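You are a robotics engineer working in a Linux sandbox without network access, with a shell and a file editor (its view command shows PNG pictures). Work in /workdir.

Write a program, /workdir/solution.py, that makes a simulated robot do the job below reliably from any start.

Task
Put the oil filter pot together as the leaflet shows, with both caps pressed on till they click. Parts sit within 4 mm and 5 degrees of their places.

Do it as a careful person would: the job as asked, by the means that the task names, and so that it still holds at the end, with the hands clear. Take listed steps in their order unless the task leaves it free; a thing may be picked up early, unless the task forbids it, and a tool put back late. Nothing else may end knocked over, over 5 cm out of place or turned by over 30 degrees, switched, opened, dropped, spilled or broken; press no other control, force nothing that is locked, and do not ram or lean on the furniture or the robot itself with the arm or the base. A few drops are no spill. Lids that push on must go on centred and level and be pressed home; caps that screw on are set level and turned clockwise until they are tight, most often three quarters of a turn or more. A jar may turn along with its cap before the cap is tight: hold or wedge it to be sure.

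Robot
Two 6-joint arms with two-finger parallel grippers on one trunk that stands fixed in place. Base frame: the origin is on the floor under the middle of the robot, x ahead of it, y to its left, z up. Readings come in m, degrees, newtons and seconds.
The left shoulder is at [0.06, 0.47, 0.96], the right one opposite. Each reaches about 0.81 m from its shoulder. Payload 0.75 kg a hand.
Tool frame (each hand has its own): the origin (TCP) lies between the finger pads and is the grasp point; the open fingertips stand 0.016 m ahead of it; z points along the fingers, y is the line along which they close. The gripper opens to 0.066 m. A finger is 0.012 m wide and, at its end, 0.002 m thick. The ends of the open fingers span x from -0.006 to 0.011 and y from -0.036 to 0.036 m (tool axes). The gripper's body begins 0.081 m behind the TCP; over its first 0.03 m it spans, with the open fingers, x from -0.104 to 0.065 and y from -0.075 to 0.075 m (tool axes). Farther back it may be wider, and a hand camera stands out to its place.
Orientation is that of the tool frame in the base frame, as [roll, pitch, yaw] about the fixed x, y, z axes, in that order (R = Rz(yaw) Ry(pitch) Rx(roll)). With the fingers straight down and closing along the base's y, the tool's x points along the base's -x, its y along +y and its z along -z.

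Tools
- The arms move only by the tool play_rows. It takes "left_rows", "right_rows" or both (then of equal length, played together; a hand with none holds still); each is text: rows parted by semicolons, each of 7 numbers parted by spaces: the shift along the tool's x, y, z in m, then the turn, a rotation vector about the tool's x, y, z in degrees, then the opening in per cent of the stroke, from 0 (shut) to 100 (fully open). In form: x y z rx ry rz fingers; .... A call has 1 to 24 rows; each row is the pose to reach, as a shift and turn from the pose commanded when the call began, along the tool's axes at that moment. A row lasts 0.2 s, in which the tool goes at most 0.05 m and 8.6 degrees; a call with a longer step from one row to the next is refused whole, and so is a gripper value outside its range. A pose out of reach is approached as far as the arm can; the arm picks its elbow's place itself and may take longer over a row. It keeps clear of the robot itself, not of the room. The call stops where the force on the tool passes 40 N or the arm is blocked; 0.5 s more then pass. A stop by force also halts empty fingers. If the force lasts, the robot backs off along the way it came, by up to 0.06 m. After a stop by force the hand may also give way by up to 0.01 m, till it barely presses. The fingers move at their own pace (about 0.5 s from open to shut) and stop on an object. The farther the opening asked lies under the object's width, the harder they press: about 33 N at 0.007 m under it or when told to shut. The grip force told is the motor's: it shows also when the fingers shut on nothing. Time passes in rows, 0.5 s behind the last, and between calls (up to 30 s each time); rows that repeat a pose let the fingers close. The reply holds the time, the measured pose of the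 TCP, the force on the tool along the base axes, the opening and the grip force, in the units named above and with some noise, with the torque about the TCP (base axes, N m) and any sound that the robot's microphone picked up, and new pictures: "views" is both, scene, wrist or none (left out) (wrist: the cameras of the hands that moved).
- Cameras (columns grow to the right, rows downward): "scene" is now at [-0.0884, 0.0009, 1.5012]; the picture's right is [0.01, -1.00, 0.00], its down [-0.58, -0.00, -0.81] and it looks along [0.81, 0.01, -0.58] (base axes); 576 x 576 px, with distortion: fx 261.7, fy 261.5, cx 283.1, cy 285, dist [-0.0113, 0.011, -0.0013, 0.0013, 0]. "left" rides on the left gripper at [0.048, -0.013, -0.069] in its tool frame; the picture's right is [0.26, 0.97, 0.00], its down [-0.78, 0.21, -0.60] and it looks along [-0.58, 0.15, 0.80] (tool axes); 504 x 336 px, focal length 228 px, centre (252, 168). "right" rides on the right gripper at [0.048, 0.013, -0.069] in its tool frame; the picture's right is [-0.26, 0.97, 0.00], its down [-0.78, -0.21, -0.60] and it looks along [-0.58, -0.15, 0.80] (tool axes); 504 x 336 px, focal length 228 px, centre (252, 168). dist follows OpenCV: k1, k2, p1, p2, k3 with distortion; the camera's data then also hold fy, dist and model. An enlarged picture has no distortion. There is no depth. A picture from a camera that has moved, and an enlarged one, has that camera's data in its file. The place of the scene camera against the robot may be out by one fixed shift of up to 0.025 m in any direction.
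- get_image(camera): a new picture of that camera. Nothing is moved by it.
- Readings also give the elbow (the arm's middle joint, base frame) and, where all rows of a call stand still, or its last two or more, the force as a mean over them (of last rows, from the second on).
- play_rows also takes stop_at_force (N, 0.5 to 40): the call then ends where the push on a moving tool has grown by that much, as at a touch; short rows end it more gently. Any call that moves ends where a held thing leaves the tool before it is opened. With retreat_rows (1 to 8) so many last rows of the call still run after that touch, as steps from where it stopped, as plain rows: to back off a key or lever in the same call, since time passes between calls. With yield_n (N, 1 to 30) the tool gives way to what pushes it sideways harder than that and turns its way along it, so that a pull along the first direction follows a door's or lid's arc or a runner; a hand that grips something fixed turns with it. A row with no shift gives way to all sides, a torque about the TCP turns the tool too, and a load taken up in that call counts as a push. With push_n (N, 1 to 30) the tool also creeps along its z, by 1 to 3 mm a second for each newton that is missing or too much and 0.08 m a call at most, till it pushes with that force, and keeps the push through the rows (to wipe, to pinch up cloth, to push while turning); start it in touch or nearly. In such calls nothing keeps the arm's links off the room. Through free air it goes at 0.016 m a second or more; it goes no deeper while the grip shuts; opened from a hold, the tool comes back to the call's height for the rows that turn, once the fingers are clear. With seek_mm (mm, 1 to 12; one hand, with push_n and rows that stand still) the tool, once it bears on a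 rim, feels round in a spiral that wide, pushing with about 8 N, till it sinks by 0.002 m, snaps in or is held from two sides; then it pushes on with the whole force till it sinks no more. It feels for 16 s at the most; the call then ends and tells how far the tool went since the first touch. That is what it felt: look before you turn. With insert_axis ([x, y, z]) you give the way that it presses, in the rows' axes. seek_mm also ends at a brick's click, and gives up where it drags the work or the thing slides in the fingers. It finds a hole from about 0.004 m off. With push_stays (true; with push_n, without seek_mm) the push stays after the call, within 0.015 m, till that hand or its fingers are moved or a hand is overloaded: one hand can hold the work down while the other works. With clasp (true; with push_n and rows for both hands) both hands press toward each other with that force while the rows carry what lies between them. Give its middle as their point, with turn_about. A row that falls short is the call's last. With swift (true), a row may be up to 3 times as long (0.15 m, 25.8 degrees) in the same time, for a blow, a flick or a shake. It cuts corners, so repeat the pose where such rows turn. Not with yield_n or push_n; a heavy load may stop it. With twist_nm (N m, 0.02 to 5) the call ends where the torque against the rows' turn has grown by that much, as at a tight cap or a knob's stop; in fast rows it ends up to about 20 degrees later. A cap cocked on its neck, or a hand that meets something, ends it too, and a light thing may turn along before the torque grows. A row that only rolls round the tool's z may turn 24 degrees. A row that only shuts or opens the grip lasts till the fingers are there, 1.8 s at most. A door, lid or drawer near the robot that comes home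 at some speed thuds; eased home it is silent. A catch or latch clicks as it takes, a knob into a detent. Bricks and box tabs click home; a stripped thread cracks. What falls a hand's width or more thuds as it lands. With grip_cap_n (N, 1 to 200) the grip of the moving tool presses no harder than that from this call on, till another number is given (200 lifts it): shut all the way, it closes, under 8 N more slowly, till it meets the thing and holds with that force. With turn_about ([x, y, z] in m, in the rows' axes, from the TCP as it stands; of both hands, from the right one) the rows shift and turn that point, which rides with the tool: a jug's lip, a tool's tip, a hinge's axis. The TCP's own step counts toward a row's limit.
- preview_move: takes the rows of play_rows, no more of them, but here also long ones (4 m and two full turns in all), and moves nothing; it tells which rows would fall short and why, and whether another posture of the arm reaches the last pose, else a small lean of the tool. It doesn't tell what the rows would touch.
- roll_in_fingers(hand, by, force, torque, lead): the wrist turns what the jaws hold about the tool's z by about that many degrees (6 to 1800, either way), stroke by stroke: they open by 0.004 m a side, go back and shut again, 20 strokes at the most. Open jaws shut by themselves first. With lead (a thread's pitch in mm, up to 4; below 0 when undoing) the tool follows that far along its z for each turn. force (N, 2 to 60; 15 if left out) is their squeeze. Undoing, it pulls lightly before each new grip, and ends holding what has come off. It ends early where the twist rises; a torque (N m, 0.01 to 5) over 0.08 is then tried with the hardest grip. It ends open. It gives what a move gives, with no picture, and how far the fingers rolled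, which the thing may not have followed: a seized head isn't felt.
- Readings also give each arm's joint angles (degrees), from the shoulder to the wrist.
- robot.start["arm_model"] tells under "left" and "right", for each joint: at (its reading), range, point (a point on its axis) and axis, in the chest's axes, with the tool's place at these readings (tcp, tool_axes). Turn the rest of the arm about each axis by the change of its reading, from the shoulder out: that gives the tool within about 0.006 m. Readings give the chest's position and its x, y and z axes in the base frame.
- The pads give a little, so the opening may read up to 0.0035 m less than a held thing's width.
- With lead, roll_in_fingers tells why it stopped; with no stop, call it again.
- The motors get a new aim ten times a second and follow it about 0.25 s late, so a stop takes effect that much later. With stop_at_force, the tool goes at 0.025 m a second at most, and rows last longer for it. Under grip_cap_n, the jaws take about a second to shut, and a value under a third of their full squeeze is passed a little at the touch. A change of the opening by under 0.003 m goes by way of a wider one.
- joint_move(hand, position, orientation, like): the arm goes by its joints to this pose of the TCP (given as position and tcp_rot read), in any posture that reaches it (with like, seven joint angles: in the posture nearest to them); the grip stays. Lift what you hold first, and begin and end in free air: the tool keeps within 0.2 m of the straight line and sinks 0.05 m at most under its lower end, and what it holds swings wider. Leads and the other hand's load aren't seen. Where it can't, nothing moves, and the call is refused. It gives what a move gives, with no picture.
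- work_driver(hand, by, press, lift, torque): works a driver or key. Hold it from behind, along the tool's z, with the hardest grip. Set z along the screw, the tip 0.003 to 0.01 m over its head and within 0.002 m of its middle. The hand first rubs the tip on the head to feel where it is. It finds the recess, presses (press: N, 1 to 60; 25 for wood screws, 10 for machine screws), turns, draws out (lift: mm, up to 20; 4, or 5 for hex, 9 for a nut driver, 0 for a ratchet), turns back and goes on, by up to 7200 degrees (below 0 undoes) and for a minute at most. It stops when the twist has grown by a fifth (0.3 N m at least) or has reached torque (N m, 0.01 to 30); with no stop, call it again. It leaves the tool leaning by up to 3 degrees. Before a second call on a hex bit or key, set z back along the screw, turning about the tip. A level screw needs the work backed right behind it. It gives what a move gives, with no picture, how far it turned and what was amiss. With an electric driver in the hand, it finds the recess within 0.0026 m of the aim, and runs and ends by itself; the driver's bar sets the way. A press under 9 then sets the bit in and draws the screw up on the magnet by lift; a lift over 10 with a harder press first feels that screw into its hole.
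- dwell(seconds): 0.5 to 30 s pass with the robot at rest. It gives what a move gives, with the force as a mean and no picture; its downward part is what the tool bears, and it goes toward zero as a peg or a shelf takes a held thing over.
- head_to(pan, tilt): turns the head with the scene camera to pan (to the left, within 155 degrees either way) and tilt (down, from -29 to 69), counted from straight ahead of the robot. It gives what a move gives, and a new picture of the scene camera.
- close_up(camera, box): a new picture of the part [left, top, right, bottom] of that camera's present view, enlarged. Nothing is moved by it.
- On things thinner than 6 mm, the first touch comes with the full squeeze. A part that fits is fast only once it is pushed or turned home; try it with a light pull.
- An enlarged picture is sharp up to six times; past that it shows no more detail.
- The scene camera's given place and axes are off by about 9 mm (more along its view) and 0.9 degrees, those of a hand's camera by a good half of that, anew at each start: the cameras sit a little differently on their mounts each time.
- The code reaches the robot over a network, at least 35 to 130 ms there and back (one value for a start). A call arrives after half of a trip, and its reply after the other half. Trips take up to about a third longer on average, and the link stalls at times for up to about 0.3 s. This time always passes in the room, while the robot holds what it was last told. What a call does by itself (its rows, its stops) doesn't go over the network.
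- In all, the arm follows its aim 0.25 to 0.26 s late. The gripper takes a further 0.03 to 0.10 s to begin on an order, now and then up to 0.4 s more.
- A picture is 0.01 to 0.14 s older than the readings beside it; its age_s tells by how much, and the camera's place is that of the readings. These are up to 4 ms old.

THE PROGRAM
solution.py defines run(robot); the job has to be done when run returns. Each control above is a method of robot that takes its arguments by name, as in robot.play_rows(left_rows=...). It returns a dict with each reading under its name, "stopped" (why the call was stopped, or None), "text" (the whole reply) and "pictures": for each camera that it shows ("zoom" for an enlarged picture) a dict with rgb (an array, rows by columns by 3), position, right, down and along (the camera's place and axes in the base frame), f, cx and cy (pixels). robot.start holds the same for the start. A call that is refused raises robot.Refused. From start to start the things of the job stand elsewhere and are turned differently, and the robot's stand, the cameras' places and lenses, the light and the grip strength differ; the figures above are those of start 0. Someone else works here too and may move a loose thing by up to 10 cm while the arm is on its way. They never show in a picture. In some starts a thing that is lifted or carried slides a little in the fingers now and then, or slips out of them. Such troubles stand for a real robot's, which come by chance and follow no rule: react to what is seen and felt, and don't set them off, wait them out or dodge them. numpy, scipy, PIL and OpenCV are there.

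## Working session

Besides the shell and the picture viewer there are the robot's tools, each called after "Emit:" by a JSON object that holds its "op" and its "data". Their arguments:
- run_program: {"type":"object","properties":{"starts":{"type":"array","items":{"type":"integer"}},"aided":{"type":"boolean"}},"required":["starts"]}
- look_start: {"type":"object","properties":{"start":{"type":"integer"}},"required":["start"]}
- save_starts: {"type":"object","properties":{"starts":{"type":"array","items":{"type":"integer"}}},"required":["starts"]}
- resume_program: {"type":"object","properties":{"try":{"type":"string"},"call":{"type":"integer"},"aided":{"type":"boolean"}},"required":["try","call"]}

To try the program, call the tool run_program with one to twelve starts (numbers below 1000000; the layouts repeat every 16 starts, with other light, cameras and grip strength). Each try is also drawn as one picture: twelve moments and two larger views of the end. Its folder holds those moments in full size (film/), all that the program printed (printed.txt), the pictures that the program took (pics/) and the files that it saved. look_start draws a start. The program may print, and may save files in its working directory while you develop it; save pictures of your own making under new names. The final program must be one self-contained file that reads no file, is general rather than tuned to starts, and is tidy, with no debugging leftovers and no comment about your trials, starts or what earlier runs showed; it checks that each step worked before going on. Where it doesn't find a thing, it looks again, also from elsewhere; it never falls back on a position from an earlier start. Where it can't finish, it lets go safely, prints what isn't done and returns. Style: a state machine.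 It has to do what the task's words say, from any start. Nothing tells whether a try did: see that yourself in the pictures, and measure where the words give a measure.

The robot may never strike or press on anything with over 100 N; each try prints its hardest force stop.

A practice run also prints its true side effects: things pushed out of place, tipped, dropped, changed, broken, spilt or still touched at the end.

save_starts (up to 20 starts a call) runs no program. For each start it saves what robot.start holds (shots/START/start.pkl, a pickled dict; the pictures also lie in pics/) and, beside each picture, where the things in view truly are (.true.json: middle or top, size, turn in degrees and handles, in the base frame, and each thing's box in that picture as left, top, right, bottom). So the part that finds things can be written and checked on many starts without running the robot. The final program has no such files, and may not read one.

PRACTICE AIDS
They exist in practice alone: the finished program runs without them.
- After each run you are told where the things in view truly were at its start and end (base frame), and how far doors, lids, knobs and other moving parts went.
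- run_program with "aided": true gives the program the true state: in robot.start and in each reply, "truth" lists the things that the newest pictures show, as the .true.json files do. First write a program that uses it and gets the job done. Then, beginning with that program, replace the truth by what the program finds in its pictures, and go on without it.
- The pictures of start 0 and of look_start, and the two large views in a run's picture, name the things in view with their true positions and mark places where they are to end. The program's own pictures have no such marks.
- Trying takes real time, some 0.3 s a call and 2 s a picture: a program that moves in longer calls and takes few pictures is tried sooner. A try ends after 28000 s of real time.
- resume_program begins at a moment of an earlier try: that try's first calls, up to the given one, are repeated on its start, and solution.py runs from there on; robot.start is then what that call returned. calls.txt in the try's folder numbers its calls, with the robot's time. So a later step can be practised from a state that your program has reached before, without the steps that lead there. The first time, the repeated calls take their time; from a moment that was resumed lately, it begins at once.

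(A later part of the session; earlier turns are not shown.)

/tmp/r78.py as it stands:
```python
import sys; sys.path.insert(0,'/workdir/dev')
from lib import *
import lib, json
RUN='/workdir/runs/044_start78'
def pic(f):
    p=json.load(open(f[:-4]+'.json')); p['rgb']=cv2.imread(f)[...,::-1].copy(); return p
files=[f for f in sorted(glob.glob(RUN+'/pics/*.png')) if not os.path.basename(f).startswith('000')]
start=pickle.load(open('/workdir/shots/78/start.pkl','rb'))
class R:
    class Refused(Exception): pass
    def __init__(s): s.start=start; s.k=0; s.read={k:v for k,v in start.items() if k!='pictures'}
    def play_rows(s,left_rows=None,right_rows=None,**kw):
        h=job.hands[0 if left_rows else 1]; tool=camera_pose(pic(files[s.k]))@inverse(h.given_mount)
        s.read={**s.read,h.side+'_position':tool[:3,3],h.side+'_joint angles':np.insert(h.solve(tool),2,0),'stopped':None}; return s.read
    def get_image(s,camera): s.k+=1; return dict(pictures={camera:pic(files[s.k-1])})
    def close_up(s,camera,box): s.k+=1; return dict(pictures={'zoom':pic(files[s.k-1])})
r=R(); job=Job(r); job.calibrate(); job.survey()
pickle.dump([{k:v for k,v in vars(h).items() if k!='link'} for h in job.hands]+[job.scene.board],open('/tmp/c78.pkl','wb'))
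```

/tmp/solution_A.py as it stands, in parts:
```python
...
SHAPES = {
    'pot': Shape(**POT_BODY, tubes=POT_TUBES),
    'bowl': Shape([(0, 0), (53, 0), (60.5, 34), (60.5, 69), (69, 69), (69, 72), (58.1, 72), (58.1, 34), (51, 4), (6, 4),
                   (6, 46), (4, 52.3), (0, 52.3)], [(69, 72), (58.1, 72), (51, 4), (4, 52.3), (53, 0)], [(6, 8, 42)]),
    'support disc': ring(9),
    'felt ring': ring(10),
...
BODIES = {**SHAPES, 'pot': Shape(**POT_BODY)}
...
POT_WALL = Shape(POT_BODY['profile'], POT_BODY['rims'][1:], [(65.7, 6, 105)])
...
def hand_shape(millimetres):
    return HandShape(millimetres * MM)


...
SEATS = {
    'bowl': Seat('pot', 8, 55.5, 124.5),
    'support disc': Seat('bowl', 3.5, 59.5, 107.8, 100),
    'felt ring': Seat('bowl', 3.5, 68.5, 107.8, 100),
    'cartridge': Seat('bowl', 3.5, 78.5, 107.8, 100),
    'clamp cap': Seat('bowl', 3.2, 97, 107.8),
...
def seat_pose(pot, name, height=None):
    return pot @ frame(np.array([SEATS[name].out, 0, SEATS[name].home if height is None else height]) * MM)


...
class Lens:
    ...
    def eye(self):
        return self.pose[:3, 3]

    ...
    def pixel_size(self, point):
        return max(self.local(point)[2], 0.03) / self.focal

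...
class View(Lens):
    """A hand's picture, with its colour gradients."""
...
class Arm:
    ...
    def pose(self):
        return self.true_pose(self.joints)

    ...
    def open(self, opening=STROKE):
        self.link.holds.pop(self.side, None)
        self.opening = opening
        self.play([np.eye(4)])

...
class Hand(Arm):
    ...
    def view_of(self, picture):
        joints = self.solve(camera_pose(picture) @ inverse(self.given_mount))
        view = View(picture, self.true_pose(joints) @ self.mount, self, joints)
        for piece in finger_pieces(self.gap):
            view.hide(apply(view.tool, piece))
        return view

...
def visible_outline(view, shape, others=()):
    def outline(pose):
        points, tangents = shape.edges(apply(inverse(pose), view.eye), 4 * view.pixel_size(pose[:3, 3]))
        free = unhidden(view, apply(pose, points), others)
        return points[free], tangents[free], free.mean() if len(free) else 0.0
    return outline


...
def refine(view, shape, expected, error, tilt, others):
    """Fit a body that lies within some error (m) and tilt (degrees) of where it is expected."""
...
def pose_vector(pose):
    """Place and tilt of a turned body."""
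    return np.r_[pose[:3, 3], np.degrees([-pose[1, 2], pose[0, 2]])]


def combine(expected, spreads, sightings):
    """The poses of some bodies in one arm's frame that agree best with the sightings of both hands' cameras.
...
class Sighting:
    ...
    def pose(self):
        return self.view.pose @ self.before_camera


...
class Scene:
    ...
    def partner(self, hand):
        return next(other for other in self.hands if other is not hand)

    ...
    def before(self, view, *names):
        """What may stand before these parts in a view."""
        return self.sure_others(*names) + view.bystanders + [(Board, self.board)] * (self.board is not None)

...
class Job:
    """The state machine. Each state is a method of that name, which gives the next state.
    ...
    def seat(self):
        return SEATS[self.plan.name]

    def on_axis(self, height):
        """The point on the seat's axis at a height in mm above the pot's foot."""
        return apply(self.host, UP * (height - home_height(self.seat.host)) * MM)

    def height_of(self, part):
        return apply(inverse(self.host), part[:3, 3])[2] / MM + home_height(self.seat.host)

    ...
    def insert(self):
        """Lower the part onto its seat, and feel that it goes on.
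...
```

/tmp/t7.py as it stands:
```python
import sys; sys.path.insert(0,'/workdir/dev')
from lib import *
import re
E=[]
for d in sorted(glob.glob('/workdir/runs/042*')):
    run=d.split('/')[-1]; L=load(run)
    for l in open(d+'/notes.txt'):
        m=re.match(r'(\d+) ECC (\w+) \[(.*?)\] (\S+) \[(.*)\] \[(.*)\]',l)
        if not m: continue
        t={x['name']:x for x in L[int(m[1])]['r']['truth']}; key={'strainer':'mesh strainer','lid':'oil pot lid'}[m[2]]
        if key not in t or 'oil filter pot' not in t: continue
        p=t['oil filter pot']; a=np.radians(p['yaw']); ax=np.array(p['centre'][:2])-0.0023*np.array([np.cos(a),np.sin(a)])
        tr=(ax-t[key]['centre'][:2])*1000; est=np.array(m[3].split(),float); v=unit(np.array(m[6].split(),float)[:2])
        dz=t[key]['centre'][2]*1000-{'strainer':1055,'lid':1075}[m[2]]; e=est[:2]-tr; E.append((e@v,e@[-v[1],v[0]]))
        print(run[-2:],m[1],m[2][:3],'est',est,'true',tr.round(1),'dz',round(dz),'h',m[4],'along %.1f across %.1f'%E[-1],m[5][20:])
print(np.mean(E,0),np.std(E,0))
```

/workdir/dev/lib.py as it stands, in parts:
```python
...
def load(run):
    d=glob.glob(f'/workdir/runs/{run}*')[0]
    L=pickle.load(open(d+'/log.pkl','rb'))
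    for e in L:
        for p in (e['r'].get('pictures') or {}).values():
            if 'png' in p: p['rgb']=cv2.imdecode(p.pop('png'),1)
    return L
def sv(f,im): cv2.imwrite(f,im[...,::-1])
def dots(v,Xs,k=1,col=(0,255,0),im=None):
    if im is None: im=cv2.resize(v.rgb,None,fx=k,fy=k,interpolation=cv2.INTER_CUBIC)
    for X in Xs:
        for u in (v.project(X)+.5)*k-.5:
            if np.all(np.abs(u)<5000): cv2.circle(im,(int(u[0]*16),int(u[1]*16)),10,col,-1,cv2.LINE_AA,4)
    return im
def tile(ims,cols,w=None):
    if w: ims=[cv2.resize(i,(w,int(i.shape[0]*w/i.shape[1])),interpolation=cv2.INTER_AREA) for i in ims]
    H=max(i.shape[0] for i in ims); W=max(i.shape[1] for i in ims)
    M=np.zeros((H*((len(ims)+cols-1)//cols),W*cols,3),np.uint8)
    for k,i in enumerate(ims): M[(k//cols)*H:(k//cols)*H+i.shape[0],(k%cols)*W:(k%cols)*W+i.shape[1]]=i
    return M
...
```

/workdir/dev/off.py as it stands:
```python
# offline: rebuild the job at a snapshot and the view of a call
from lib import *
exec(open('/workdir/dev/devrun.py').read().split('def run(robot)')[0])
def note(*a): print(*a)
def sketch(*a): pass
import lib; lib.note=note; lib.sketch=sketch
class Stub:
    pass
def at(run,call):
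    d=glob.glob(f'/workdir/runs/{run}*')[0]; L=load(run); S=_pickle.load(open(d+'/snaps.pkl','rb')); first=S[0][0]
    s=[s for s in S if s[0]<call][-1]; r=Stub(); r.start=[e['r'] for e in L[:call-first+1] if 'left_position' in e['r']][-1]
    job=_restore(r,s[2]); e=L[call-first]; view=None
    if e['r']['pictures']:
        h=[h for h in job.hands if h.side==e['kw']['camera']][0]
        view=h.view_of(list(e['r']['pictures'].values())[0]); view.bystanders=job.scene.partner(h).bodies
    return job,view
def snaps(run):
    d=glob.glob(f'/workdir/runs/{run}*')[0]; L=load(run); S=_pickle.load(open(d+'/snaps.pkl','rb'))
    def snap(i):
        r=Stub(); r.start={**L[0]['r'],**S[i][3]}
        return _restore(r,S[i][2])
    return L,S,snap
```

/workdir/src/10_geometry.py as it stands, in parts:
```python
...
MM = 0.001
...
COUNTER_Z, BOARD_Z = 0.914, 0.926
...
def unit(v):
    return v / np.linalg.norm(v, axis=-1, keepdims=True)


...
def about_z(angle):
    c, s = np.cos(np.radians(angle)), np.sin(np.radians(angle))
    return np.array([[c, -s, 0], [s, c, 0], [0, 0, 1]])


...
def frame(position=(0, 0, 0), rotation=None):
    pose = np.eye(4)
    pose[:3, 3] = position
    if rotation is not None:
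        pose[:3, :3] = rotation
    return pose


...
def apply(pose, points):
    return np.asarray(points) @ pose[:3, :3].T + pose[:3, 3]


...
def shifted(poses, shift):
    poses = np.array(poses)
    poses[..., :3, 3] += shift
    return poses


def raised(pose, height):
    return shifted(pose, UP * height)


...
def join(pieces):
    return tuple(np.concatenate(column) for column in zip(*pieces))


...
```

View /tmp/a.png

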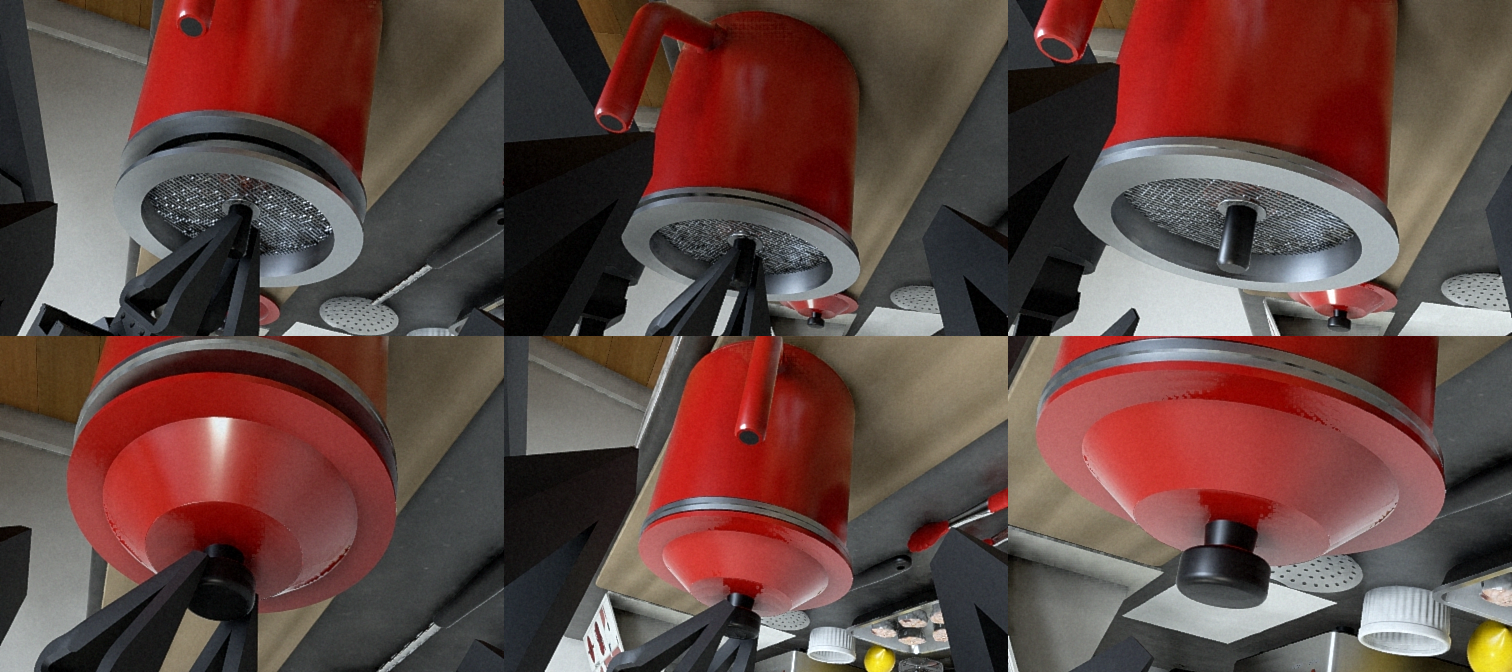

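```bash
cd /workdir; export OMP_NUM_THREADS=1 OPENBLAS_NUM_THREADS=1; cat > /tmp/e78.py <<'E'
exec(open('/tmp/r78.py').read().split('r=R();')[0])
r=R(); job=Job(r); C=pickle.load(open('/tmp/c78.pkl','rb'))
for h,v in zip(job.hands,C): vars(h).update(v)
job.scene.board=C[2]; h=job.hands[0]; ims=[]
for n,name in (('213_zoom','strainer'),('254_zoom','lid')):
    v=h.view_of(pic(RUN+'/pics/%s.png'%n))
    pot=frame((.391,.023,BOARD_Z),about_z(115))
    f=refine(v,SHAPES[name],seat_pose(pot,name),.02,2,[(BODIES['pot'],pot)]); print(n,'part at',(f.pose[:3,3]*1000).round(1),'eye',v.eye.round(3),'px mm',round(v.pixel_size(f.pose[:3,3])*1000,2))
    base=f.pose[:3,3]
    for d in ((0,0),(-3,1),(3,-1),(0,3),(0,-3)):
        pot=frame((*(base[:2]+np.array(d)*MM),base[2]-(SEATS[name].home+1)*MM),about_z(115)); centred=seat_pose(pot,name,SEATS[name].home+1)
        others=[(Board,job.scene.board)]
        fits=[refine(v,SHAPES[name],centred,.009,2,others),refine(v,POT_WALL,pot,.009,1.5,others+[(SHAPES[name],centred)])]
        S=[(i,SHAPES[name].radius,v.eye,f,True) for i,f in enumerate(fits) if f.credible]
        part,_=combine([centred,pot],[[2*MM,2*MM,1.2*MM,.7,.7],[.1*MM]*3+[.1]*2],S)
        print('  ',d,'shift',((centred-part)[:3,3]*1000).round(1),[(round(f.support,2),round(f.least,2),round(f.seen,2)) for f in fits],'raw',((fits[1].pose-fits[0].pose)[:3,3]*1000+[0,0,SEATS[name].home]).round(1),'tilts',[pose_vector(f.pose)[3:].round(1) for f in fits])
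        if d==(0,0):
            im=dots(v,[apply(fits[0].pose,visible_outline(v,SHAPES[name],others)(fits[0].pose)[0])],1.6)
            ims.append(dots(v,[apply(fits[1].pose,visible_outline(v,POT_WALL,others+[(SHAPES[name],centred)])(fits[1].pose)[0])],1.6,(0,255,255),im))
sv('/tmp/a.png',tile(ims,2))
E
python3 /tmp/e78.py; sed -i 's#runs/042\*#runs/04[23]*#' /tmp/t7.py; sed -i 's#^    run=d.split#    if not os.path.exists(d+"/log.pkl"): continue\n    run=d.split#' /tmp/t7.py; python3 /tmp/t7.py
```

```text
213_zoom part at [ 390.1   20.  1042.2] eye [0.43  0.238 1.145] px mm 0.61
   (0, 0) shift [-2.3  1.5 -1.6] [(0.66, 0.61, 0.96), (0.8, 0.62, 0.91)] raw [-2.8  1.8 -3.4] tilts [array([-0.2,  0.4]), array([ 0.6, -0. ])]
   (-3, 1) shift [-2.3  1.5 -1.6] [(0.66, 0.61, 0.96), (0.8, 0.62, 0.91)] raw [-2.8  1.8 -3.4] tilts [array([-0.2,  0.4]), array([ 0.6, -0. ])]
   (3, -1) shift [-2.3  1.5 -1.7] [(0.66, 0.61, 0.96), (0.8, 0.62, 0.91)] raw [-2.8  1.7 -3.4] tilts [array([-0.2,  0.4]), array([ 0.6, -0. ])]
   (0, 3) shift [-2.3  1.5 -1.6] [(0.67, 0.62, 0.96), (0.8, 0.62, 0.91)] raw [-2.8  1.8 -3.4] tilts [array([-0.2,  0.4]), array([ 0.6, -0. ])]
   (0, -3) shift [-2.3  1.5 -1.7] [(0.67, 0.62, 0.96), (0.8, 0.62, 0.91)] raw [-2.8  1.8 -3.4] tilts [array([-0.3,  0.4]), array([ 0.6, -0. ])]
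254_zoom part at [ 391.2   21.5 1052.6] eye [0.301 0.264 1.179] px mm 0.66
   (0, 0) shift [-2.8 -0.  -1.3] [(0.72, 0.7, 1.0), (0.82, 0.67, 1.0)] raw [-4.5  1.1 -2.8] tilts [array([0.3, 0.2]), array([1.1, 0.9])]
   (-3, 1) shift [-2.9 -0.  -1.3] [(0.72, 0.7, 1.0), (0.82, 0.67, 1.0)] raw [-4.5  1.1 -2.8] tilts [array([0.3, 0.2]), array([1.1, 0.9])]
   (3, -1) shift [-2.8 -0.  -1.3] [(0.72, 0.7, 1.0), (0.82, 0.67, 1.0)] raw [-4.5  1.1 -2.8] tilts [array([0.3, 0.2]), array([1.1, 0.9])]
   (0, 3) shift [-2.8  0.  -1.2] [(0.72, 0.7, 1.0), (0.82, 0.67, 1.0)] raw [-4.5  1.1 -2.8] tilts [array([0.3, 0.2]), array([1.1, 0.9])]
   (0, -3) shift [-2.8 -0.  -1.3] [(0.72, 0.7, 1.0), (0.82, 0.67, 1.0)] raw [-4.5  1.1 -2.8] tilts [array([0.3, 0.2]), array([1.1, 0.9])]
50 143 str est [-0.4  0.7 -1.1] true [0.  0.3] dz 1 h 114.9 along 0.4 across 0.3 (0.85, 0.61, 1.0)
50 168 lid est [-0.5  2.  -0.9] true [0.  1.3] dz 4 h 127.1 along 0.9 across -0.1 (0.9, 0.78, 0.98)
50 171 lid est [-1.4  0.2 -0.7] true [-1.   0.3] dz 0 h 123.3 along 0.2 across 0.4 0.89, 0.77, 0.97)
53 175 str est [ 2.5  1.2 -1.9] true [2.2 0.3] dz 2 h 114.9 along 0.9 across -0.2 (0.74, 0.63, 1.0)
53 178 str est [ 0.9  0.3 -1.9] true [ 0.2 -0.7] dz 2 h 115.5 along 1.1 across -0.6 (0.76, 0.59, 1.0)
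53 216 lid est [ 0.8 -1.8 -1.1] true [ 0.2 -2.7] dz 0 h 122.2 along 1.0 across -0.5 (0.79, 0.62, 1.0)
53 219 lid est [ 0.  -1.4 -1.9] true [-0.8 -1.7] dz 2 h 124.1 along 0.4 across -0.8 (0.8, 0.67, 1.0)
56 165 str est [-2.6 -0.1 -1.6] true [-2.7  0.6] dz 0 h 114.1 along -0.6 across 0.3 0.76, 0.64, 1.0)
56 168 str est [-2.5 -0.2 -1.6] true [-2.7  0.6] dz 0 h 114.2 along -0.7 across 0.3 (0.78, 0.66, 1.0)
56 171 str est [-0.   1.3 -1.5] true [0.3 1.6] dz 0 h 113.8 along -0.0 across 0.4 (0.76, 0.64, 1.0)
56 202 lid est [-0.3  0.8 -0.7] true [0.3 1.6] dz 0 h 124.4 along -0.7 across 0.7 0.83, 0.73, 1.0)
58 207 str est [-0.8  1.5 -1.6] true [-0.8  1.5] dz 0 h 113.7 along 0.0 across 0.0 (0.86, 0.79, 1.0)
58 210 str est [ 0.9  0.6 -1.5] true [0.2 0.5] dz 4 h 117.8 along 0.0 across -0.7 (0.84, 0.74, 1.0)
58 259 lid est [-0.1 -0.8 -0.8] true [ 0.2 -1.5] dz 0 h 123.7 along 0.8 across -0.2 (0.73, 0.42, 1.0)
60 143 str est [ 0.6 -0.6 -1.4] true [ 1.2 -1.5] dz 0 h 112.1 along 1.0 across 0.5 (0.87, 0.79, 1.0)
60 181 lid est [ 2.3 -1.1 -1. ] true [ 2.2 -0.5] dz 0 h 123.6 along -0.6 across -0.3 (0.77, 0.6, 0.97)
60 183 lid est [ 1.1 -0.7 -1.1] true [ 1.2 -0.5] dz 1 h 124.4 along -0.3 across 0.1 (0.74, 0.58, 0.98)
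61 254 str est [-1.5  0.4  1.8] true [ 1.  -1.8] dz 2 h 115.4 along -1.9 across -2.7 (0.74, 0.59, 1.0)
61 256 str est [0. 0. 0.] true [ 2.  -2.8] dz 0 h 114.0 along -2.6 across -2.2 (0.76, 0.62, 1.0)
61 313 lid est [ 0.9 -1.9 -2.9] true [-0.  -3.8] dz 1 h 124.5 along -1.9 across -0.9 (0.74, 0.69, 0.98)
61 315 lid est [-0.5 -1.1 -2.9] true [-2.  -2.8] dz 2 h 125.2 along -2.3 across -0.4 (0.75, 0.71, 0.98)
62 173 str est [-1.   1.4 -0.8] true [-1.   1.1] dz 1 h 115.2 along 0.3 across -0.1 (0.85, 0.69, 1.0)
62 175 str est [-0.5  0.7 -0.9] true [-0.   0.1] dz 2 h 115.8 along 0.7 across 0.4 (0.84, 0.64, 1.0)
62 202 lid est [-0.6  0.7 -0.9] true [-0.   0.1] dz 2 h 124.4 along 0.7 across 0.5 (0.8, 0.64, 1.0)
63 181 str est [-0.7  0.6 -1.9] true [0.1 1.3] dz 2 h 116.4 along 1.0 across -0.2 (0.69, 0.54, 0.96)
63 234 lid est [-1.5  0.6 -1.6] true [-0.9  1.3] dz 1 h 124.5 along 0.8 across -0.5 (0.85, 0.8, 1.0)
63 237 lid est [-1.   0.5 -1.8] true [-0.9  1.3] dz 1 h 124.1 along 0.8 across 0.0 (0.83, 0.8, 1.0)
64 188 str est [ 0.6 -1.2 -1.8] true [ 1.1 -2.7] dz 4 h 116.8 along 1.6 across 0.3 (0.75, 0.56, 1.0)
64 227 lid est [-0.4 -2.7 -0.7] true [ 0.1 -2.7] dz 2 h 124.9 along 0.3 across 0.4 0.79, 0.67, 0.98)
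64 230 lid est [-0.4 -2.7 -0.9] true [ 0.1 -2.7] dz 0 h 123.4 along 0.3 across 0.4 0.81, 0.69, 0.98)
64 233 lid est [ 0.7 -0.8 -0.8] true [ 1.1 -0.7] dz 0 h 123.6 along 0.2 across 0.4 0.8, 0.68, 0.98)
67 290 str est [-0.8 -0.  -1.8] true [-1.   1.3] dz 3 h 116.9 along 0.6 across 1.2 (0.77, 0.59, 1.0)
67 336 lid est [-0.1  0.4 -1. ] true [0.  1.3] dz 2 h 125.1 along 0.6 across 0.7 0.78, 0.6, 1.0)
65 179 str est [ 0.5  1.9 -1.1] true [0.9 2.1] dz 1 h 114.8 along -0.1 across 0.5 0.8, 0.64, 1.0)
65 182 str est [-0.3  1.6 -1.2] true [-0.1  2.1] dz 3 h 117.7 along -0.5 across 0.3 (0.82, 0.68, 1.0)
65 185 str est [ 0.5  0.6 -0.6] true [0.9 1.1] dz 0 h 115.2 along -0.4 across 0.5 (0.81, 0.65, 1.0)
65 213 lid est [ 0.8 -0.7 -0.7] true [ 0.9 -0.9] dz 0 h 123.8 along 0.2 across 0.1 0.83, 0.67, 1.0)
66 155 str est [-0.7  0.9 -2.3] true [-1.   1.3] dz 2 h 115.5 along 0.1 across 0.5 0.78, 0.62, 1.0)
66 190 lid est [-1.4  0.4 -1.5] true [-2.   0.3] dz 1 h 124.2 along 0.2 across -0.6 (0.74, 0.59, 1.0)
70 160 str est [-0.   0.1 -2.6] true [-0.   0.3] dz 0 h 114.0 along 0.1 across 0.2 (0.71, 0.51, 1.0)
70 203 lid est [ 0.6  0.1 -2.7] true [-0.   0.3] dz 3 h 125.4 along -0.2 across 0.6 (0.75, 0.57, 1.0)
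71 227 str est [ 0.8  0.9 -0.9] true [0.8 0.3] dz 3 h 116.7 along 0.6 across -0.1 0.87, 0.79, 1.0)
71 263 lid est [ 1.1 -0.2 -0.7] true [ 1.8 -1.7] dz 1 h 124.1 along 1.6 across 0.5 (0.83, 0.7, 0.98)
72 190 str est [-0.5  2.5 -1.6] true [0.1 2.1] dz 1 h 115.3 along 0.3 across 0.7 0.83, 0.68, 1.0)
72 193 str est [-1.1  1.1 -1.4] true [-0.9  0.1] dz 2 h 115.7 along 0.9 across 0.4 (0.83, 0.68, 1.0)
72 196 str est [-1.2  0.5 -1.4] true [-0.9 -0.9] dz 0 h 114.0 along 1.3 across 0.5 0.84, 0.7, 1.0)
72 232 lid est [-1.1 -1.  -2.4] true [-0.9 -0.9] dz 1 h 123.7 along -0.0 across 0.3 (0.77, 0.72, 1.0)
73 175 str est [ 0.2 -1.9 -1.8] true [ 1.  -0.7] dz 3 h 116.0 along 1.5 across 0.1 (0.67, 0.49, 1.0)
73 177 str est [ 0.3 -0.9 -2.4] true [1.  0.3] dz 1 h 114.5 along 1.4 across 0.2 (0.73, 0.57, 0.99)
73 227 lid est [-0.6  0.5 -1.6] true [0.  0.3] dz 1 h 124.1 along 0.1 across -0.7 (0.69, 0.46, 1.0)
74 187 str est [ 0.5  1.4 -1.6] true [1.2 0.4] dz 3 h 116.2 along 1.0 across 0.6 0.87, 0.77, 1.0)
74 215 lid est [ 0.9  0.4 -0.7] true [ 1.2 -0.6] dz 1 h 124.5 along 1.0 across 0.2 (0.87, 0.76, 1.0)
76 208 str est [-0.4  0.  -0.7] true [ 0.2 -0.5] dz 1 h 115.4 along 0.7 across 0.4 (0.93, 0.89, 1.0)
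76 256 lid est [ 1.   0.7 -1. ] true [ 1.2 -0.5] dz 2 h 124.8 along 1.2 across 0.1 (0.95, 0.92, 1.0)
77 232 str est [ 0.6 -2.1 -1.9] true [ 1.  -0.9] dz 1 h 112.9 along 1.3 across -0.3 (0.73, 0.58, 1.0)
77 235 str est [-0.5 -1.7 -2.4] true [0.  0.1] dz 6 h 117.9 along 1.9 across -0.3 (0.75, 0.62, 1.0)
77 237 str est [-0.1 -1.1 -2.5] true [0.  1.1] dz 3 h 115.0 along 2.2 across 0.2 (0.75, 0.62, 1.0)
77 300 lid est [-1.7  2.4 -2.1] true [-1.   2.1] dz 3 h 125.9 along -0.2 across -0.7 (0.74, 0.59, 1.0)
77 303 lid est [-1.   1.3 -2.4] true [0.  0.1] dz 1 h 124.1 along -1.1 across -1.1 (0.78, 0.66, 1.0)
77 305 lid est [-0.   0.3 -2.4] true [ 1.  -0.9] dz 1 h 124.0 along -1.1 across -1.1 .79, 0.65, 1.0)
[ 0.28454298 -0.01854307] [0.95676491 0.66112652]
```

View /tmp/a.png

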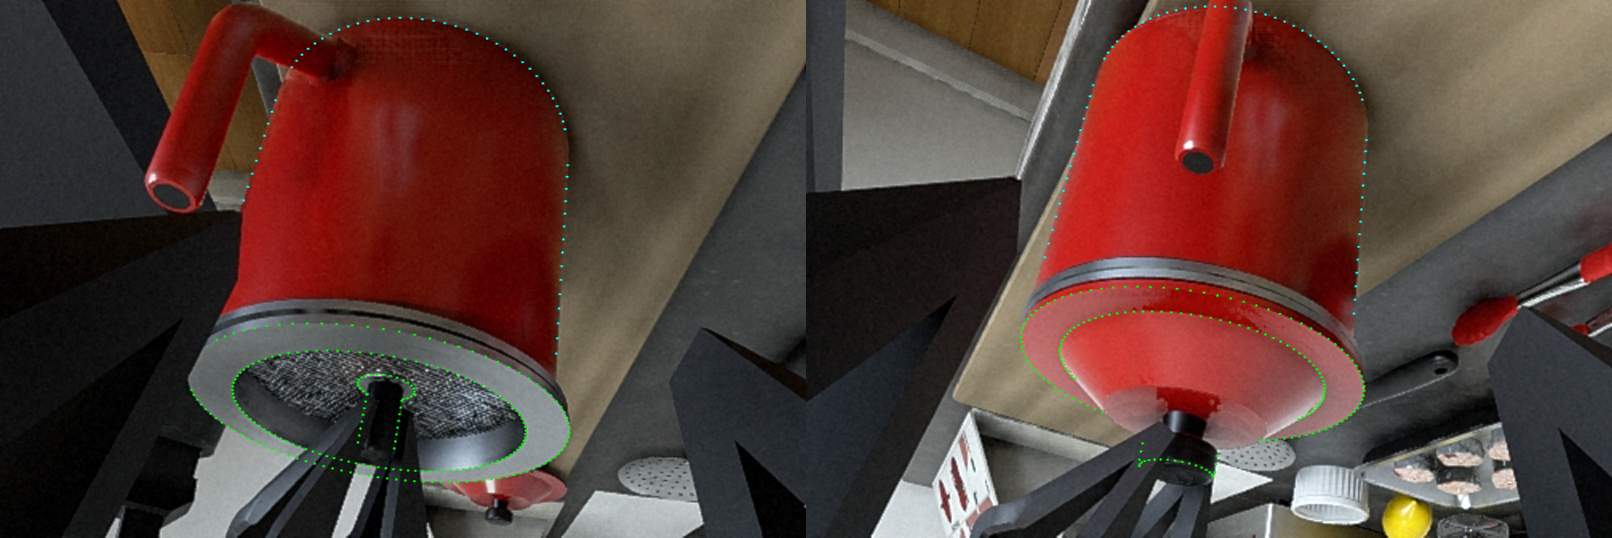

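```bash
cd /workdir; export OMP_NUM_THREADS=1 OPENBLAS_NUM_THREADS=1; cat > /tmp/f78.py <<'E'
exec(open('/tmp/r78.py').read().split('r=R();')[0])
r=R(); job=Job(r); C=pickle.load(open('/tmp/c78.pkl','rb'))
for h,v in zip(job.hands,C): vars(h).update(v)
job.scene.board=C[2]; pot=frame((.391,.023,BOARD_Z),about_z(115))
for n,k,name,hgt in (('208_right',1,'strainer',133),('209_zoom',0,'strainer',133),('217_zoom',1,'strainer',114),('218_zoom',0,'strainer',114),('213_zoom',0,'strainer',114),('258_zoom',1,'lid',123.4),('259_zoom',0,'lid',123.4),('254_zoom',0,'lid',123.4)):
    v=job.hands[k].view_of(pic(RUN+'/pics/%s.png'%n)); f=refine(v,SHAPES[name],seat_pose(pot,name,hgt),.022,2,[(BODIES['pot'],pot)])
    print(n,job.hands[k].side,name,(f.pose[:3,3]*1000).round(1),round(f.support,2),round(f.seen,2))
E
python3 /tmp/f78.py; cat > /tmp/g.py <<'E'
import sys; sys.path.insert(0,'/workdir/dev')
from off import *
import re
for d in sorted(glob.glob('/workdir/runs/04[23]*')):
    if not os.path.exists(d+'/log.pkl'): continue
    run=d.split('/')[-1]; calls=[int(m[1]) for m in (re.match(r'(\d+) ECC',l) for l in open(d+'/notes.txt')) if m]
    if not calls: continue
    L,S,snap=snaps(run); seen=set()
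    for c in calls:
        i=max(k for k,s in enumerate(S) if s[0]<c)
        if i in seen: continue
        seen.add(i); job=snap(i); job.link.readings=[e['r'] for e in L[:c] if 'left_position' in e['r']][-1]
        h=job.watching[-1]; v=h.view_of(list(L[c]['r']['pictures'].values())[0]); v.bystanders=job.scene.partner(h).bodies
        name=job.plan.name; pot=frame(job.on_axis(0),job.host[:3,:3]); centred=seat_pose(pot,name,max(job.height_of(job.plan.part),job.seat.home))
        others=job.scene.before(v,'pot',name,*job.scene.fitted)
        out=[]
        for err in (.009,.02):
            f=refine(v,SHAPES[name],centred,err,2,others); g=refine(v,POT_WALL,pot,err,1.5,others+[(SHAPES[name],centred)])
            out.append('%s %.2f %.2f | %.2f %.2f'%(((f.pose-centred)[:3,3]*1000).round(),f.support,f.least,g.support,g.least))
        print(run[-2:],c,name[:3],'   ||   '.join(out))
E
python3 /tmp/g.py
```

```text
208_right right strainer [ 400.    18.5 1058.7] 0.6 0.76
209_zoom left strainer [ 390.8   20.4 1056.4] 0.64 1.0
217_zoom right strainer [ 400.3   18.5 1044.3] 0.81 0.76
218_zoom left strainer [ 390.2   20.2 1041. ] 0.85 0.96
213_zoom left strainer [ 390.1   20.  1042.2] 0.66 0.96
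258_zoom right lid [ 401.3   18.5 1053.1] 0.59 0.63
259_zoom left lid [ 391.2   21.3 1051.7] 0.69 1.0
254_zoom left lid [ 391.2   21.5 1052.6] 0.72 1.0
50 143 str [ 1. -4.  1.] 0.68 0.63 | 0.85 0.61   ||   [ 1. -4.  1.] 0.68 0.63 | 0.85 0.61
50 168 lid [-1. -7.  1.] 0.84 0.78 | 0.90 0.78   ||   [-1. -7.  1.] 0.83 0.77 | 0.90 0.78
53 175 str [-0. -1.  4.] 0.77 0.71 | 0.74 0.63   ||   [-0. -1.  4.] 0.77 0.71 | 0.74 0.63
53 216 lid [2. 1. 3.] 0.76 0.73 | 0.79 0.62   ||   [2. 1. 3.] 0.75 0.73 | 0.79 0.62
56 165 str [1. 2. 1.] 0.84 0.80 | 0.76 0.64   ||   [1. 2. 1.] 0.84 0.80 | 0.76 0.64
56 202 lid [1. 1. 1.] 0.79 0.70 | 0.83 0.73   ||   [1. 1. 1.] 0.79 0.70 | 0.83 0.73
58 207 str [ 1. -0.  3.] 0.74 0.71 | 0.86 0.79   ||   [ 1. -0.  3.] 0.74 0.71 | 0.86 0.79
58 259 lid [1. 1. 3.] 0.71 0.69 | 0.73 0.42   ||   [1. 1. 3.] 0.71 0.69 | 0.73 0.42
60 143 str [-0. -3.  1.] 0.82 0.73 | 0.87 0.79   ||   [-0. -3.  1.] 0.82 0.73 | 0.87 0.79
60 181 lid [-6. -0.  2.] 0.76 0.67 | 0.77 0.60   ||   [-6. -0.  2.] 0.76 0.67 | 0.66 0.49
61 254 str [ 7. -1. -5.] 0.77 0.49 | 0.74 0.59   ||   [ -6.  -1. -11.] 0.64 0.19 | 0.74 0.59
61 313 lid [ 6.  1. -0.] 0.73 0.54 | 0.74 0.69   ||   [ 6.  1. -0.] 0.73 0.54 | 0.74 0.69
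62 173 str [ 1. -2.  3.] 0.86 0.81 | 0.85 0.69   ||   [ 1. -2.  3.] 0.86 0.81 | 0.85 0.69
62 202 lid [ 1. -2.  3.] 0.78 0.73 | 0.80 0.64   ||   [ 1. -3.  3.] 0.78 0.73 | 0.80 0.64
63 181 str [ 4.  2. -3.] 0.69 0.66 | 0.69 0.54   ||   [ 4.  2. -3.] 0.69 0.66 | 0.70 0.52
63 234 lid [ 2.  3. -2.] 0.72 0.55 | 0.85 0.80   ||   [ 2.  3. -2.] 0.72 0.55 | 0.85 0.80
64 188 str [-2. -3.  1.] 0.81 0.79 | 0.75 0.56   ||   [-2. -3.  1.] 0.81 0.79 | 0.75 0.56
64 227 lid [ 1. -1.  2.] 0.75 0.71 | 0.79 0.67   ||   [ 1. -1.  2.] 0.75 0.71 | 0.79 0.67
67 290 str [2. 2. 2.] 0.81 0.77 | 0.77 0.59   ||   [2. 2. 2.] 0.81 0.77 | 0.77 0.59
67 336 lid [-1.  2.  2.] 0.71 0.60 | 0.78 0.60   ||   [-1.  2.  2.] 0.71 0.60 | 0.77 0.60
65 179 str [0. 2. 2.] 0.80 0.76 | 0.80 0.64   ||   [0. 2. 2.] 0.80 0.76 | 0.81 0.64
65 213 lid [-1.  3.  1.] 0.80 0.77 | 0.83 0.67   ||   [-1.  3.  1.] 0.81 0.78 | 0.83 0.67
66 155 str [6. 2. 3.] 0.67 0.60 | 0.78 0.62   ||   [5. 1. 3.] 0.57 0.53 | 0.78 0.62
66 190 lid [-0. -2.  2.] 0.75 0.72 | 0.74 0.59   ||   [-0. -2.  2.] 0.75 0.72 | 0.75 0.59
70 160 str [-1.  1. -1.] 0.63 0.57 | 0.71 0.51   ||   [-1.  1. -1.] 0.63 0.57 | 0.71 0.51
70 203 lid [-1.  0. -1.] 0.73 0.68 | 0.75 0.57   ||   [-1.  0. -1.] 0.73 0.68 | 0.75 0.57
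71 227 str [1. 1. 2.] 0.72 0.70 | 0.87 0.79   ||   [1. 1. 2.] 0.72 0.70 | 0.87 0.79
71 263 lid [-4.  1.  2.] 0.71 0.65 | 0.83 0.70   ||   [-4.  1.  2.] 0.71 0.65 | 0.84 0.70
72 190 str [-3. -1.  1.] 0.80 0.71 | 0.83 0.68   ||   [-3. -1.  1.] 0.80 0.71 | 0.83 0.68
72 232 lid [-5. -1.  3.] 0.79 0.75 | 0.77 0.72   ||   [-5. -1.  3.] 0.79 0.75 | 0.77 0.71
73 175 str [4. 2. 2.] 0.71 0.66 | 0.67 0.49   ||   [4. 2. 2.] 0.71 0.67 | 0.69 0.51
73 227 lid [5. 2. 2.] 0.81 0.77 | 0.69 0.46   ||   [5. 2. 2.] 0.81 0.77 | 0.70 0.47
74 187 str [ 1. -1.  2.] 0.75 0.68 | 0.87 0.77   ||   [ 1. -1.  2.] 0.75 0.68 | 0.87 0.77
74 215 lid [ 1. -0.  1.] 0.76 0.73 | 0.87 0.76   ||   [ 1. -0.  1.] 0.76 0.73 | 0.87 0.76
76 208 str [ 6. -4.  4.] 0.84 0.81 | 0.93 0.89   ||   [ 6. -4.  4.] 0.84 0.81 | 0.93 0.89
76 256 lid [ 3. -5.  4.] 0.72 0.67 | 0.95 0.92   ||   [ 3. -4.  4.] 0.54 0.50 | 0.95 0.92
77 232 str [3. 0. 4.] 0.73 0.71 | 0.73 0.58   ||   [3. 0. 4.] 0.73 0.71 | 0.73 0.58
77 300 lid [ 3. -2.  3.] 0.68 0.49 | 0.74 0.59   ||   [ 3. -2.  3.] 0.68 0.49 | 0.74 0.59
```

```bash
cd /workdir; export OMP_NUM_THREADS=1 OPENBLAS_NUM_THREADS=1; cat > /tmp/cases.py <<'E'
import sys; sys.path.insert(0,'/workdir/dev')
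from off import *
import re, json
cases=[]
for d in sorted(glob.glob('/workdir/runs/04[23]*')):
    if not os.path.exists(d+'/log.pkl'): continue
    run=d.split('/')[-1]; calls=[int(m[1]) for m in (re.match(r'(\d+) ECC',l) for l in open(d+'/notes.txt')) if m]
    if not calls: continue
    L,S,snap=snaps(run)
    for c in calls:
        job=snap(max(k for k,s in enumerate(S) if s[0]<c)); job.link.readings=[e['r'] for e in L[:c] if 'left_position' in e['r']][-1]
        h=job.watching[-1]; P=list(L[c]['r']['pictures'].values())[0]; v=h.view_of(P); v.bystanders=job.scene.partner(h).bodies
        name=job.plan.name; t={x['name']:x for x in L[c]['r']['truth']}; key={'strainer':'mesh strainer','lid':'oil pot lid'}[name]
        if key not in t or 'oil filter pot' not in t: continue
        p=t['oil filter pot']; a=np.radians(p['yaw']); tr=(np.array(p['centre'][:2])-0.0023*np.array([np.cos(a),np.sin(a)])-t[key]['centre'][:2])*1000
        cases.append(dict(tag=run[-2:]+' %d'%c,name=name,P=P,pose=v.pose,hidden=v.hidden,pot=frame(job.on_axis(0),job.host[:3,:3]),h=max(job.height_of(job.plan.part),job.seat.home),
          others=[('hand',round(job.plan.hand.gap/MM),v.bystanders[0][1])],board=job.scene.board,true=tr))
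exec(open('/tmp/r78.py').read().split('r=R();')[0].split('import lib, json')[1])
r=R(); job=Job(r); C=pickle.load(open('/tmp/c78.pkl','rb'))
for h,v in zip(job.hands,C): vars(h).update(v)
for n,w,name,at_,tr,gap in (('213_zoom','208_right','strainer',(.400,.0185),(-2.7,1),13),('254_zoom','250_zoom','lid',(.4005,.0185),(-3.7,1),29)):
    P=pic(RUN+'/pics/%s.png'%n); v=job.hands[0].view_of(P); tool=job.hands[1].view_of(pic(RUN+'/pics/%s.png'%w)).tool
    cases.append(dict(tag='78 '+n[:3],name=name,P=P,pose=v.pose,hidden=v.hidden,pot=frame((*at_,.9297),about_z(115)),h=SEATS[name].home+1,others=[('hand',gap,raised(tool,-.014))],board=C[2],true=np.array(tr)))
pickle.dump(cases,open('/tmp/cases.pkl','wb')); print(len(cases))
E
python3 /tmp/cases.py; cat > /tmp/h.py <<'E'
import sys; sys.path.insert(0,'/workdir/dev')
from lib import *
def solve(view,name,pot,centred,fits):
    S=[(i,SHAPES[name].radius,view.eye,f,True) for i,f in enumerate(fits) if f.credible]
    part,_=combine([centred,pot],[[2*MM,2*MM,1.2*MM,.7,.7],[.1*MM]*3+[.1]*2],S)
    return (centred-part)[:2,3]*1000, len(S)==2
def old(view,name,pot,h,others):
    centred=seat_pose(pot,name,h)
    fits=[refine(view,SHAPES[name],centred,.009,2,others),refine(view,POT_WALL,pot,.009,1.5,others+[(SHAPES[name],centred)])]
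    return *solve(view,name,pot,centred,fits),fits
def new(view,name,pot,h,others):
    centred=seat_pose(pot,name,h)
    wall=max((refine(view,POT_WALL,pot,e,1.5,others+[(SHAPES[name],centred)]) for e in (.009,.018)),key=lambda f:f.support)
    fit=refine(view,SHAPES[name],seat_pose(wall.pose,name,h),.007,2,others)
    return *solve(view,name,pot,centred,[fit,wall]),[fit,wall]
rng=np.random.default_rng(0); E={}
for c in pickle.load(open('/tmp/cases.pkl','rb'))[int(sys.argv[1])::2]:
    view=View(c['P'],c['pose'],None,None); view.hidden=c['hidden']; row=[]
    for extra in (0,1):
        d=np.r_[unit(rng.normal(size=2))*.008*extra,0]
        others=[(hand_shape(g),shifted(p,d)) for _,g,p in c['others']]+[(Board,shifted(c['board'],d))]
        for f in (old,new):
            s,ok,fits=f(view,c['name'],shifted(c['pot'],d),c['h'],others); e=np.linalg.norm(s-c['true']); E.setdefault((extra,f.__name__),[]).append((e,ok))
            row.append((e,ok,'%s %s %.2f/%.2f'%(s.round(1),'' if ok else 'UNSEEN',fits[0].support,fits[1].support)))
    if any(e>2 or not ok for e,ok,_ in row) or c['tag'][:2]=='78': print(c['tag'],c['name'][:3],'true',c['true'].round(1),' | '.join(r[2] for r in row))
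for k,v in E.items():
    v=np.array(v); print(k,'n',len(v),'unseen',int((v[:,1]==0).sum()),'rms seen %.2f max %.1f'%(np.sqrt((v[v[:,1]>0,0]**2).mean()),v[v[:,1]>0,0].max()))
E
python3 /tmp/h.py 0 > /tmp/h0.txt & python3 /tmp/h.py 1 > /tmp/h1.txt; wait; cat /tmp/h0.txt /tmp/h1.txt
```

```text
62
61 256 str true [ 2.  -2.8] [0. 0.] UNSEEN 0.69/0.76 | [-0.1  1. ]  0.59/0.76 | [0. 0.] UNSEEN 0.70/0.76 | [-0.3  0.7]  0.60/0.76
61 315 lid true [-2.  -2.8] [-0.5 -1.1]  0.71/0.75 | [-0.6 -1.1]  0.71/0.75 | [-0.5 -1. ]  0.70/0.75 | [-0.4 -1. ]  0.70/0.75
71 263 lid true [ 1.8 -1.7] [ 1.1 -0.2]  0.71/0.83 | [1.2 0. ]  0.71/0.84 | [1.3 0.3]  0.72/0.86 | [1.3 0.3]  0.72/0.86
76 208 str true [ 0.2 -0.5] [-0.4  0. ]  0.84/0.93 | [-0.4  0. ]  0.84/0.93 | [0. 0.] UNSEEN 0.39/0.24 | [-0.3  0. ]  0.82/0.94
77 237 str true [0.  1.1] [-0.1 -1.1]  0.73/0.75 | [-0.1 -1.1]  0.73/0.75 | [-0.1 -1.3]  0.73/0.75 | [-0.1 -1.3]  0.73/0.75
78 213 str true [-2.7  1. ] [ 0.6 -0.1] UNSEEN 0.75/0.15 | [-2.3  1.5]  0.75/0.80 | [0. 0.] UNSEEN 0.30/0.13 | [-2.3  1.5]  0.73/0.80
(0, 'old') n 31 unseen 2 rms seen 1.06 max 2.3
(0, 'new') n 31 unseen 0 rms seen 1.29 max 4.3
(1, 'old') n 31 unseen 3 rms seen 1.14 max 2.4
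(1, 'new') n 31 unseen 0 rms seen 1.30 max 4.1
53 216 lid true [ 0.2 -2.7] [ 0.8 -1.8]  0.76/0.79 | [ 0.8 -1.8]  0.75/0.79 | [ 0.9 -0.5]  0.72/0.63 | [ 0.8 -1.8]  0.72/0.79
61 254 str true [ 1.  -1.8] [-1.5  0.4]  0.77/0.74 | [0. 0.] UNSEEN 0.60/0.74 | [0. 0.] UNSEEN 0.78/0.75 | [-0.9  0.2]  0.67/0.76
61 313 lid true [-0.  -3.8] [ 0.9 -1.9]  0.73/0.74 | [ 0.9 -1.9]  0.73/0.74 | [ 1.  -2.1]  0.72/0.76 | [ 1.  -2.1]  0.72/0.76
73 227 lid true [0.  0.3] [-0.6  0.5]  0.81/0.69 | [-0.6  0.5]  0.81/0.70 | [-1.5 -1.4]  0.81/0.60 | [-0.6  0.4]  0.81/0.70
76 256 lid true [ 1.2 -0.5] [1.  0.7]  0.72/0.95 | [1.  0.7]  0.72/0.95 | [0. 0.] UNSEEN 0.46/0.95 | [1.  0.7]  0.69/0.95
77 235 str true [0.  0.1] [-0.5 -1.7]  0.71/0.75 | [-0.5 -1.7]  0.71/0.75 | [0. 0.] UNSEEN 0.31/0.75 | [-1.2 -0.3]  0.68/0.75
78 254 lid true [-3.7  1. ] [-2.8 -0. ]  0.77/0.82 | [-2.8 -0.1]  0.77/0.82 | [ 0.6 -0.6] UNSEEN 0.74/0.30 | [-2.8 -0.1]  0.74/0.82
(0, 'old') n 31 unseen 0 rms seen 1.18 max 3.3
(0, 'new') n 31 unseen 1 rms seen 1.04 max 2.1
(1, 'old') n 31 unseen 4 rms seen 1.12 max 2.3
(1, 'new') n 31 unseen 0 rms seen 1.10 max 2.7
```

```bash
cd /workdir; export OMP_NUM_THREADS=1 OPENBLAS_NUM_THREADS=1; cat > /tmp/i.py <<'E'
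exec(open('/tmp/h.py').read().split('rng=')[0])
ims=[]
for c in pickle.load(open('/tmp/cases.pkl','rb')):
    view=View(c['P'],c['pose'],None,None); view.hidden=c['hidden']; name=c['name']
    others=[(hand_shape(g),p) for _,g,p in c['others']]+[(Board,c['board'])]
    ray=view.eye-seat_pose(c['pot'],name)[:3,3]
    print(c['tag'],'%.0f deg %.0f mm;'%(np.degrees(np.arcsin(unit(ray)[2])),np.linalg.norm(ray)*1000),end=' ')
    if c['tag'] in('61 254','61 256','61 313','77 237'):
        s,ok,fits=new(view,name,c['pot'],c['h'],others); print('\n  ',c['tag'],s.round(1),c['true'].round(1),[(round(f.support,2),round(f.least,2),round(f.seen,2),pose_vector(f.pose)[3:].round(1)) for f in fits],((fits[0].pose-seat_pose(fits[1].pose,name,c['h']))[:3,3]*1000).round(1))
        im=dots(view,[apply(fits[0].pose,visible_outline(view,SHAPES[name],others)(fits[0].pose)[0])],1.5)
        ims.append(dots(view,[apply(fits[1].pose,visible_outline(view,POT_WALL,others+[(SHAPES[name],fits[0].pose)])(fits[1].pose)[0])],1.5,(0,255,255),im))
sv('/tmp/a.png',tile(ims,2))
E
python3 /tmp/i.py
```

```text
50 143 26 deg 245 mm; 50 168 38 deg 293 mm; 50 171 38 deg 293 mm; 53 175 25 deg 247 mm; 53 178 25 deg 247 mm; 53 216 25 deg 296 mm; 53 219 25 deg 296 mm; 56 165 26 deg 246 mm; 56 168 26 deg 247 mm; 56 171 26 deg 247 mm; 56 202 24 deg 243 mm; 58 207 26 deg 245 mm; 58 210 26 deg 246 mm; 58 259 37 deg 282 mm; 60 143 25 deg 245 mm; 60 181 35 deg 230 mm; 60 183 35 deg 230 mm; 61 254 4 deg 267 mm; 
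   61 254 [0. 0.] [ 1.  -1.8] [(0.6, 0.13, 0.88, array([0.9, 0.3])), (0.74, 0.59, 1.0, array([ 0.9, -0. ]))] [-4.1  1.   2.9]
61 256 4 deg 267 mm; 
   61 256 [-0.1  1. ] [ 2.  -2.8] [(0.59, 0.52, 0.9, array([0.8, 0.4])), (0.76, 0.62, 1.0, array([0.7, 0.1]))] [-0.9 -7.7  2.5]
61 313 13 deg 254 mm; 
   61 313 [ 0.9 -1.9] [-0.  -3.8] [(0.73, 0.53, 0.95, array([ 0.5, -0.4])), (0.74, 0.69, 0.98, array([-0.8,  1.1]))] [-3.1  0.4  4.5]
61 315 13 deg 254 mm; 62 173 25 deg 245 mm; 62 175 25 deg 245 mm; 62 202 38 deg 290 mm; 63 181 17 deg 314 mm; 63 234 16 deg 315 mm; 63 237 15 deg 315 mm; 64 188 25 deg 246 mm; 64 227 38 deg 290 mm; 64 230 37 deg 290 mm; 64 233 37 deg 290 mm; 67 290 26 deg 248 mm; 67 336 23 deg 243 mm; 65 179 25 deg 247 mm; 65 182 25 deg 247 mm; 65 185 25 deg 247 mm; 65 213 38 deg 290 mm; 66 155 25 deg 246 mm; 66 190 24 deg 240 mm; 70 160 26 deg 248 mm; 70 203 24 deg 242 mm; 71 227 25 deg 246 mm; 71 263 38 deg 289 mm; 72 190 15 deg 255 mm; 72 193 15 deg 255 mm; 72 196 15 deg 255 mm; 72 232 26 deg 302 mm; 73 175 31 deg 466 mm; 73 177 31 deg 466 mm; 73 227 31 deg 440 mm; 74 187 25 deg 243 mm; 74 215 37 deg 285 mm; 76 208 25 deg 247 mm; 76 256 24 deg 243 mm; 77 232 17 deg 312 mm; 77 235 17 deg 312 mm; 77 237 17 deg 312 mm; 
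   77 237 [-0.1 -1.1] [0.  1.1] [(0.73, 0.71, 0.85, array([0.2, 0.5])), (0.75, 0.62, 1.0, array([-0. ,  0.5]))] [-0.2 -0.   3.5]
77 300 15 deg 316 mm; 77 303 15 deg 315 mm; 77 305 15 deg 315 mm; 78 213 25 deg 244 mm; 78 254 25 deg 294 mm; 
```

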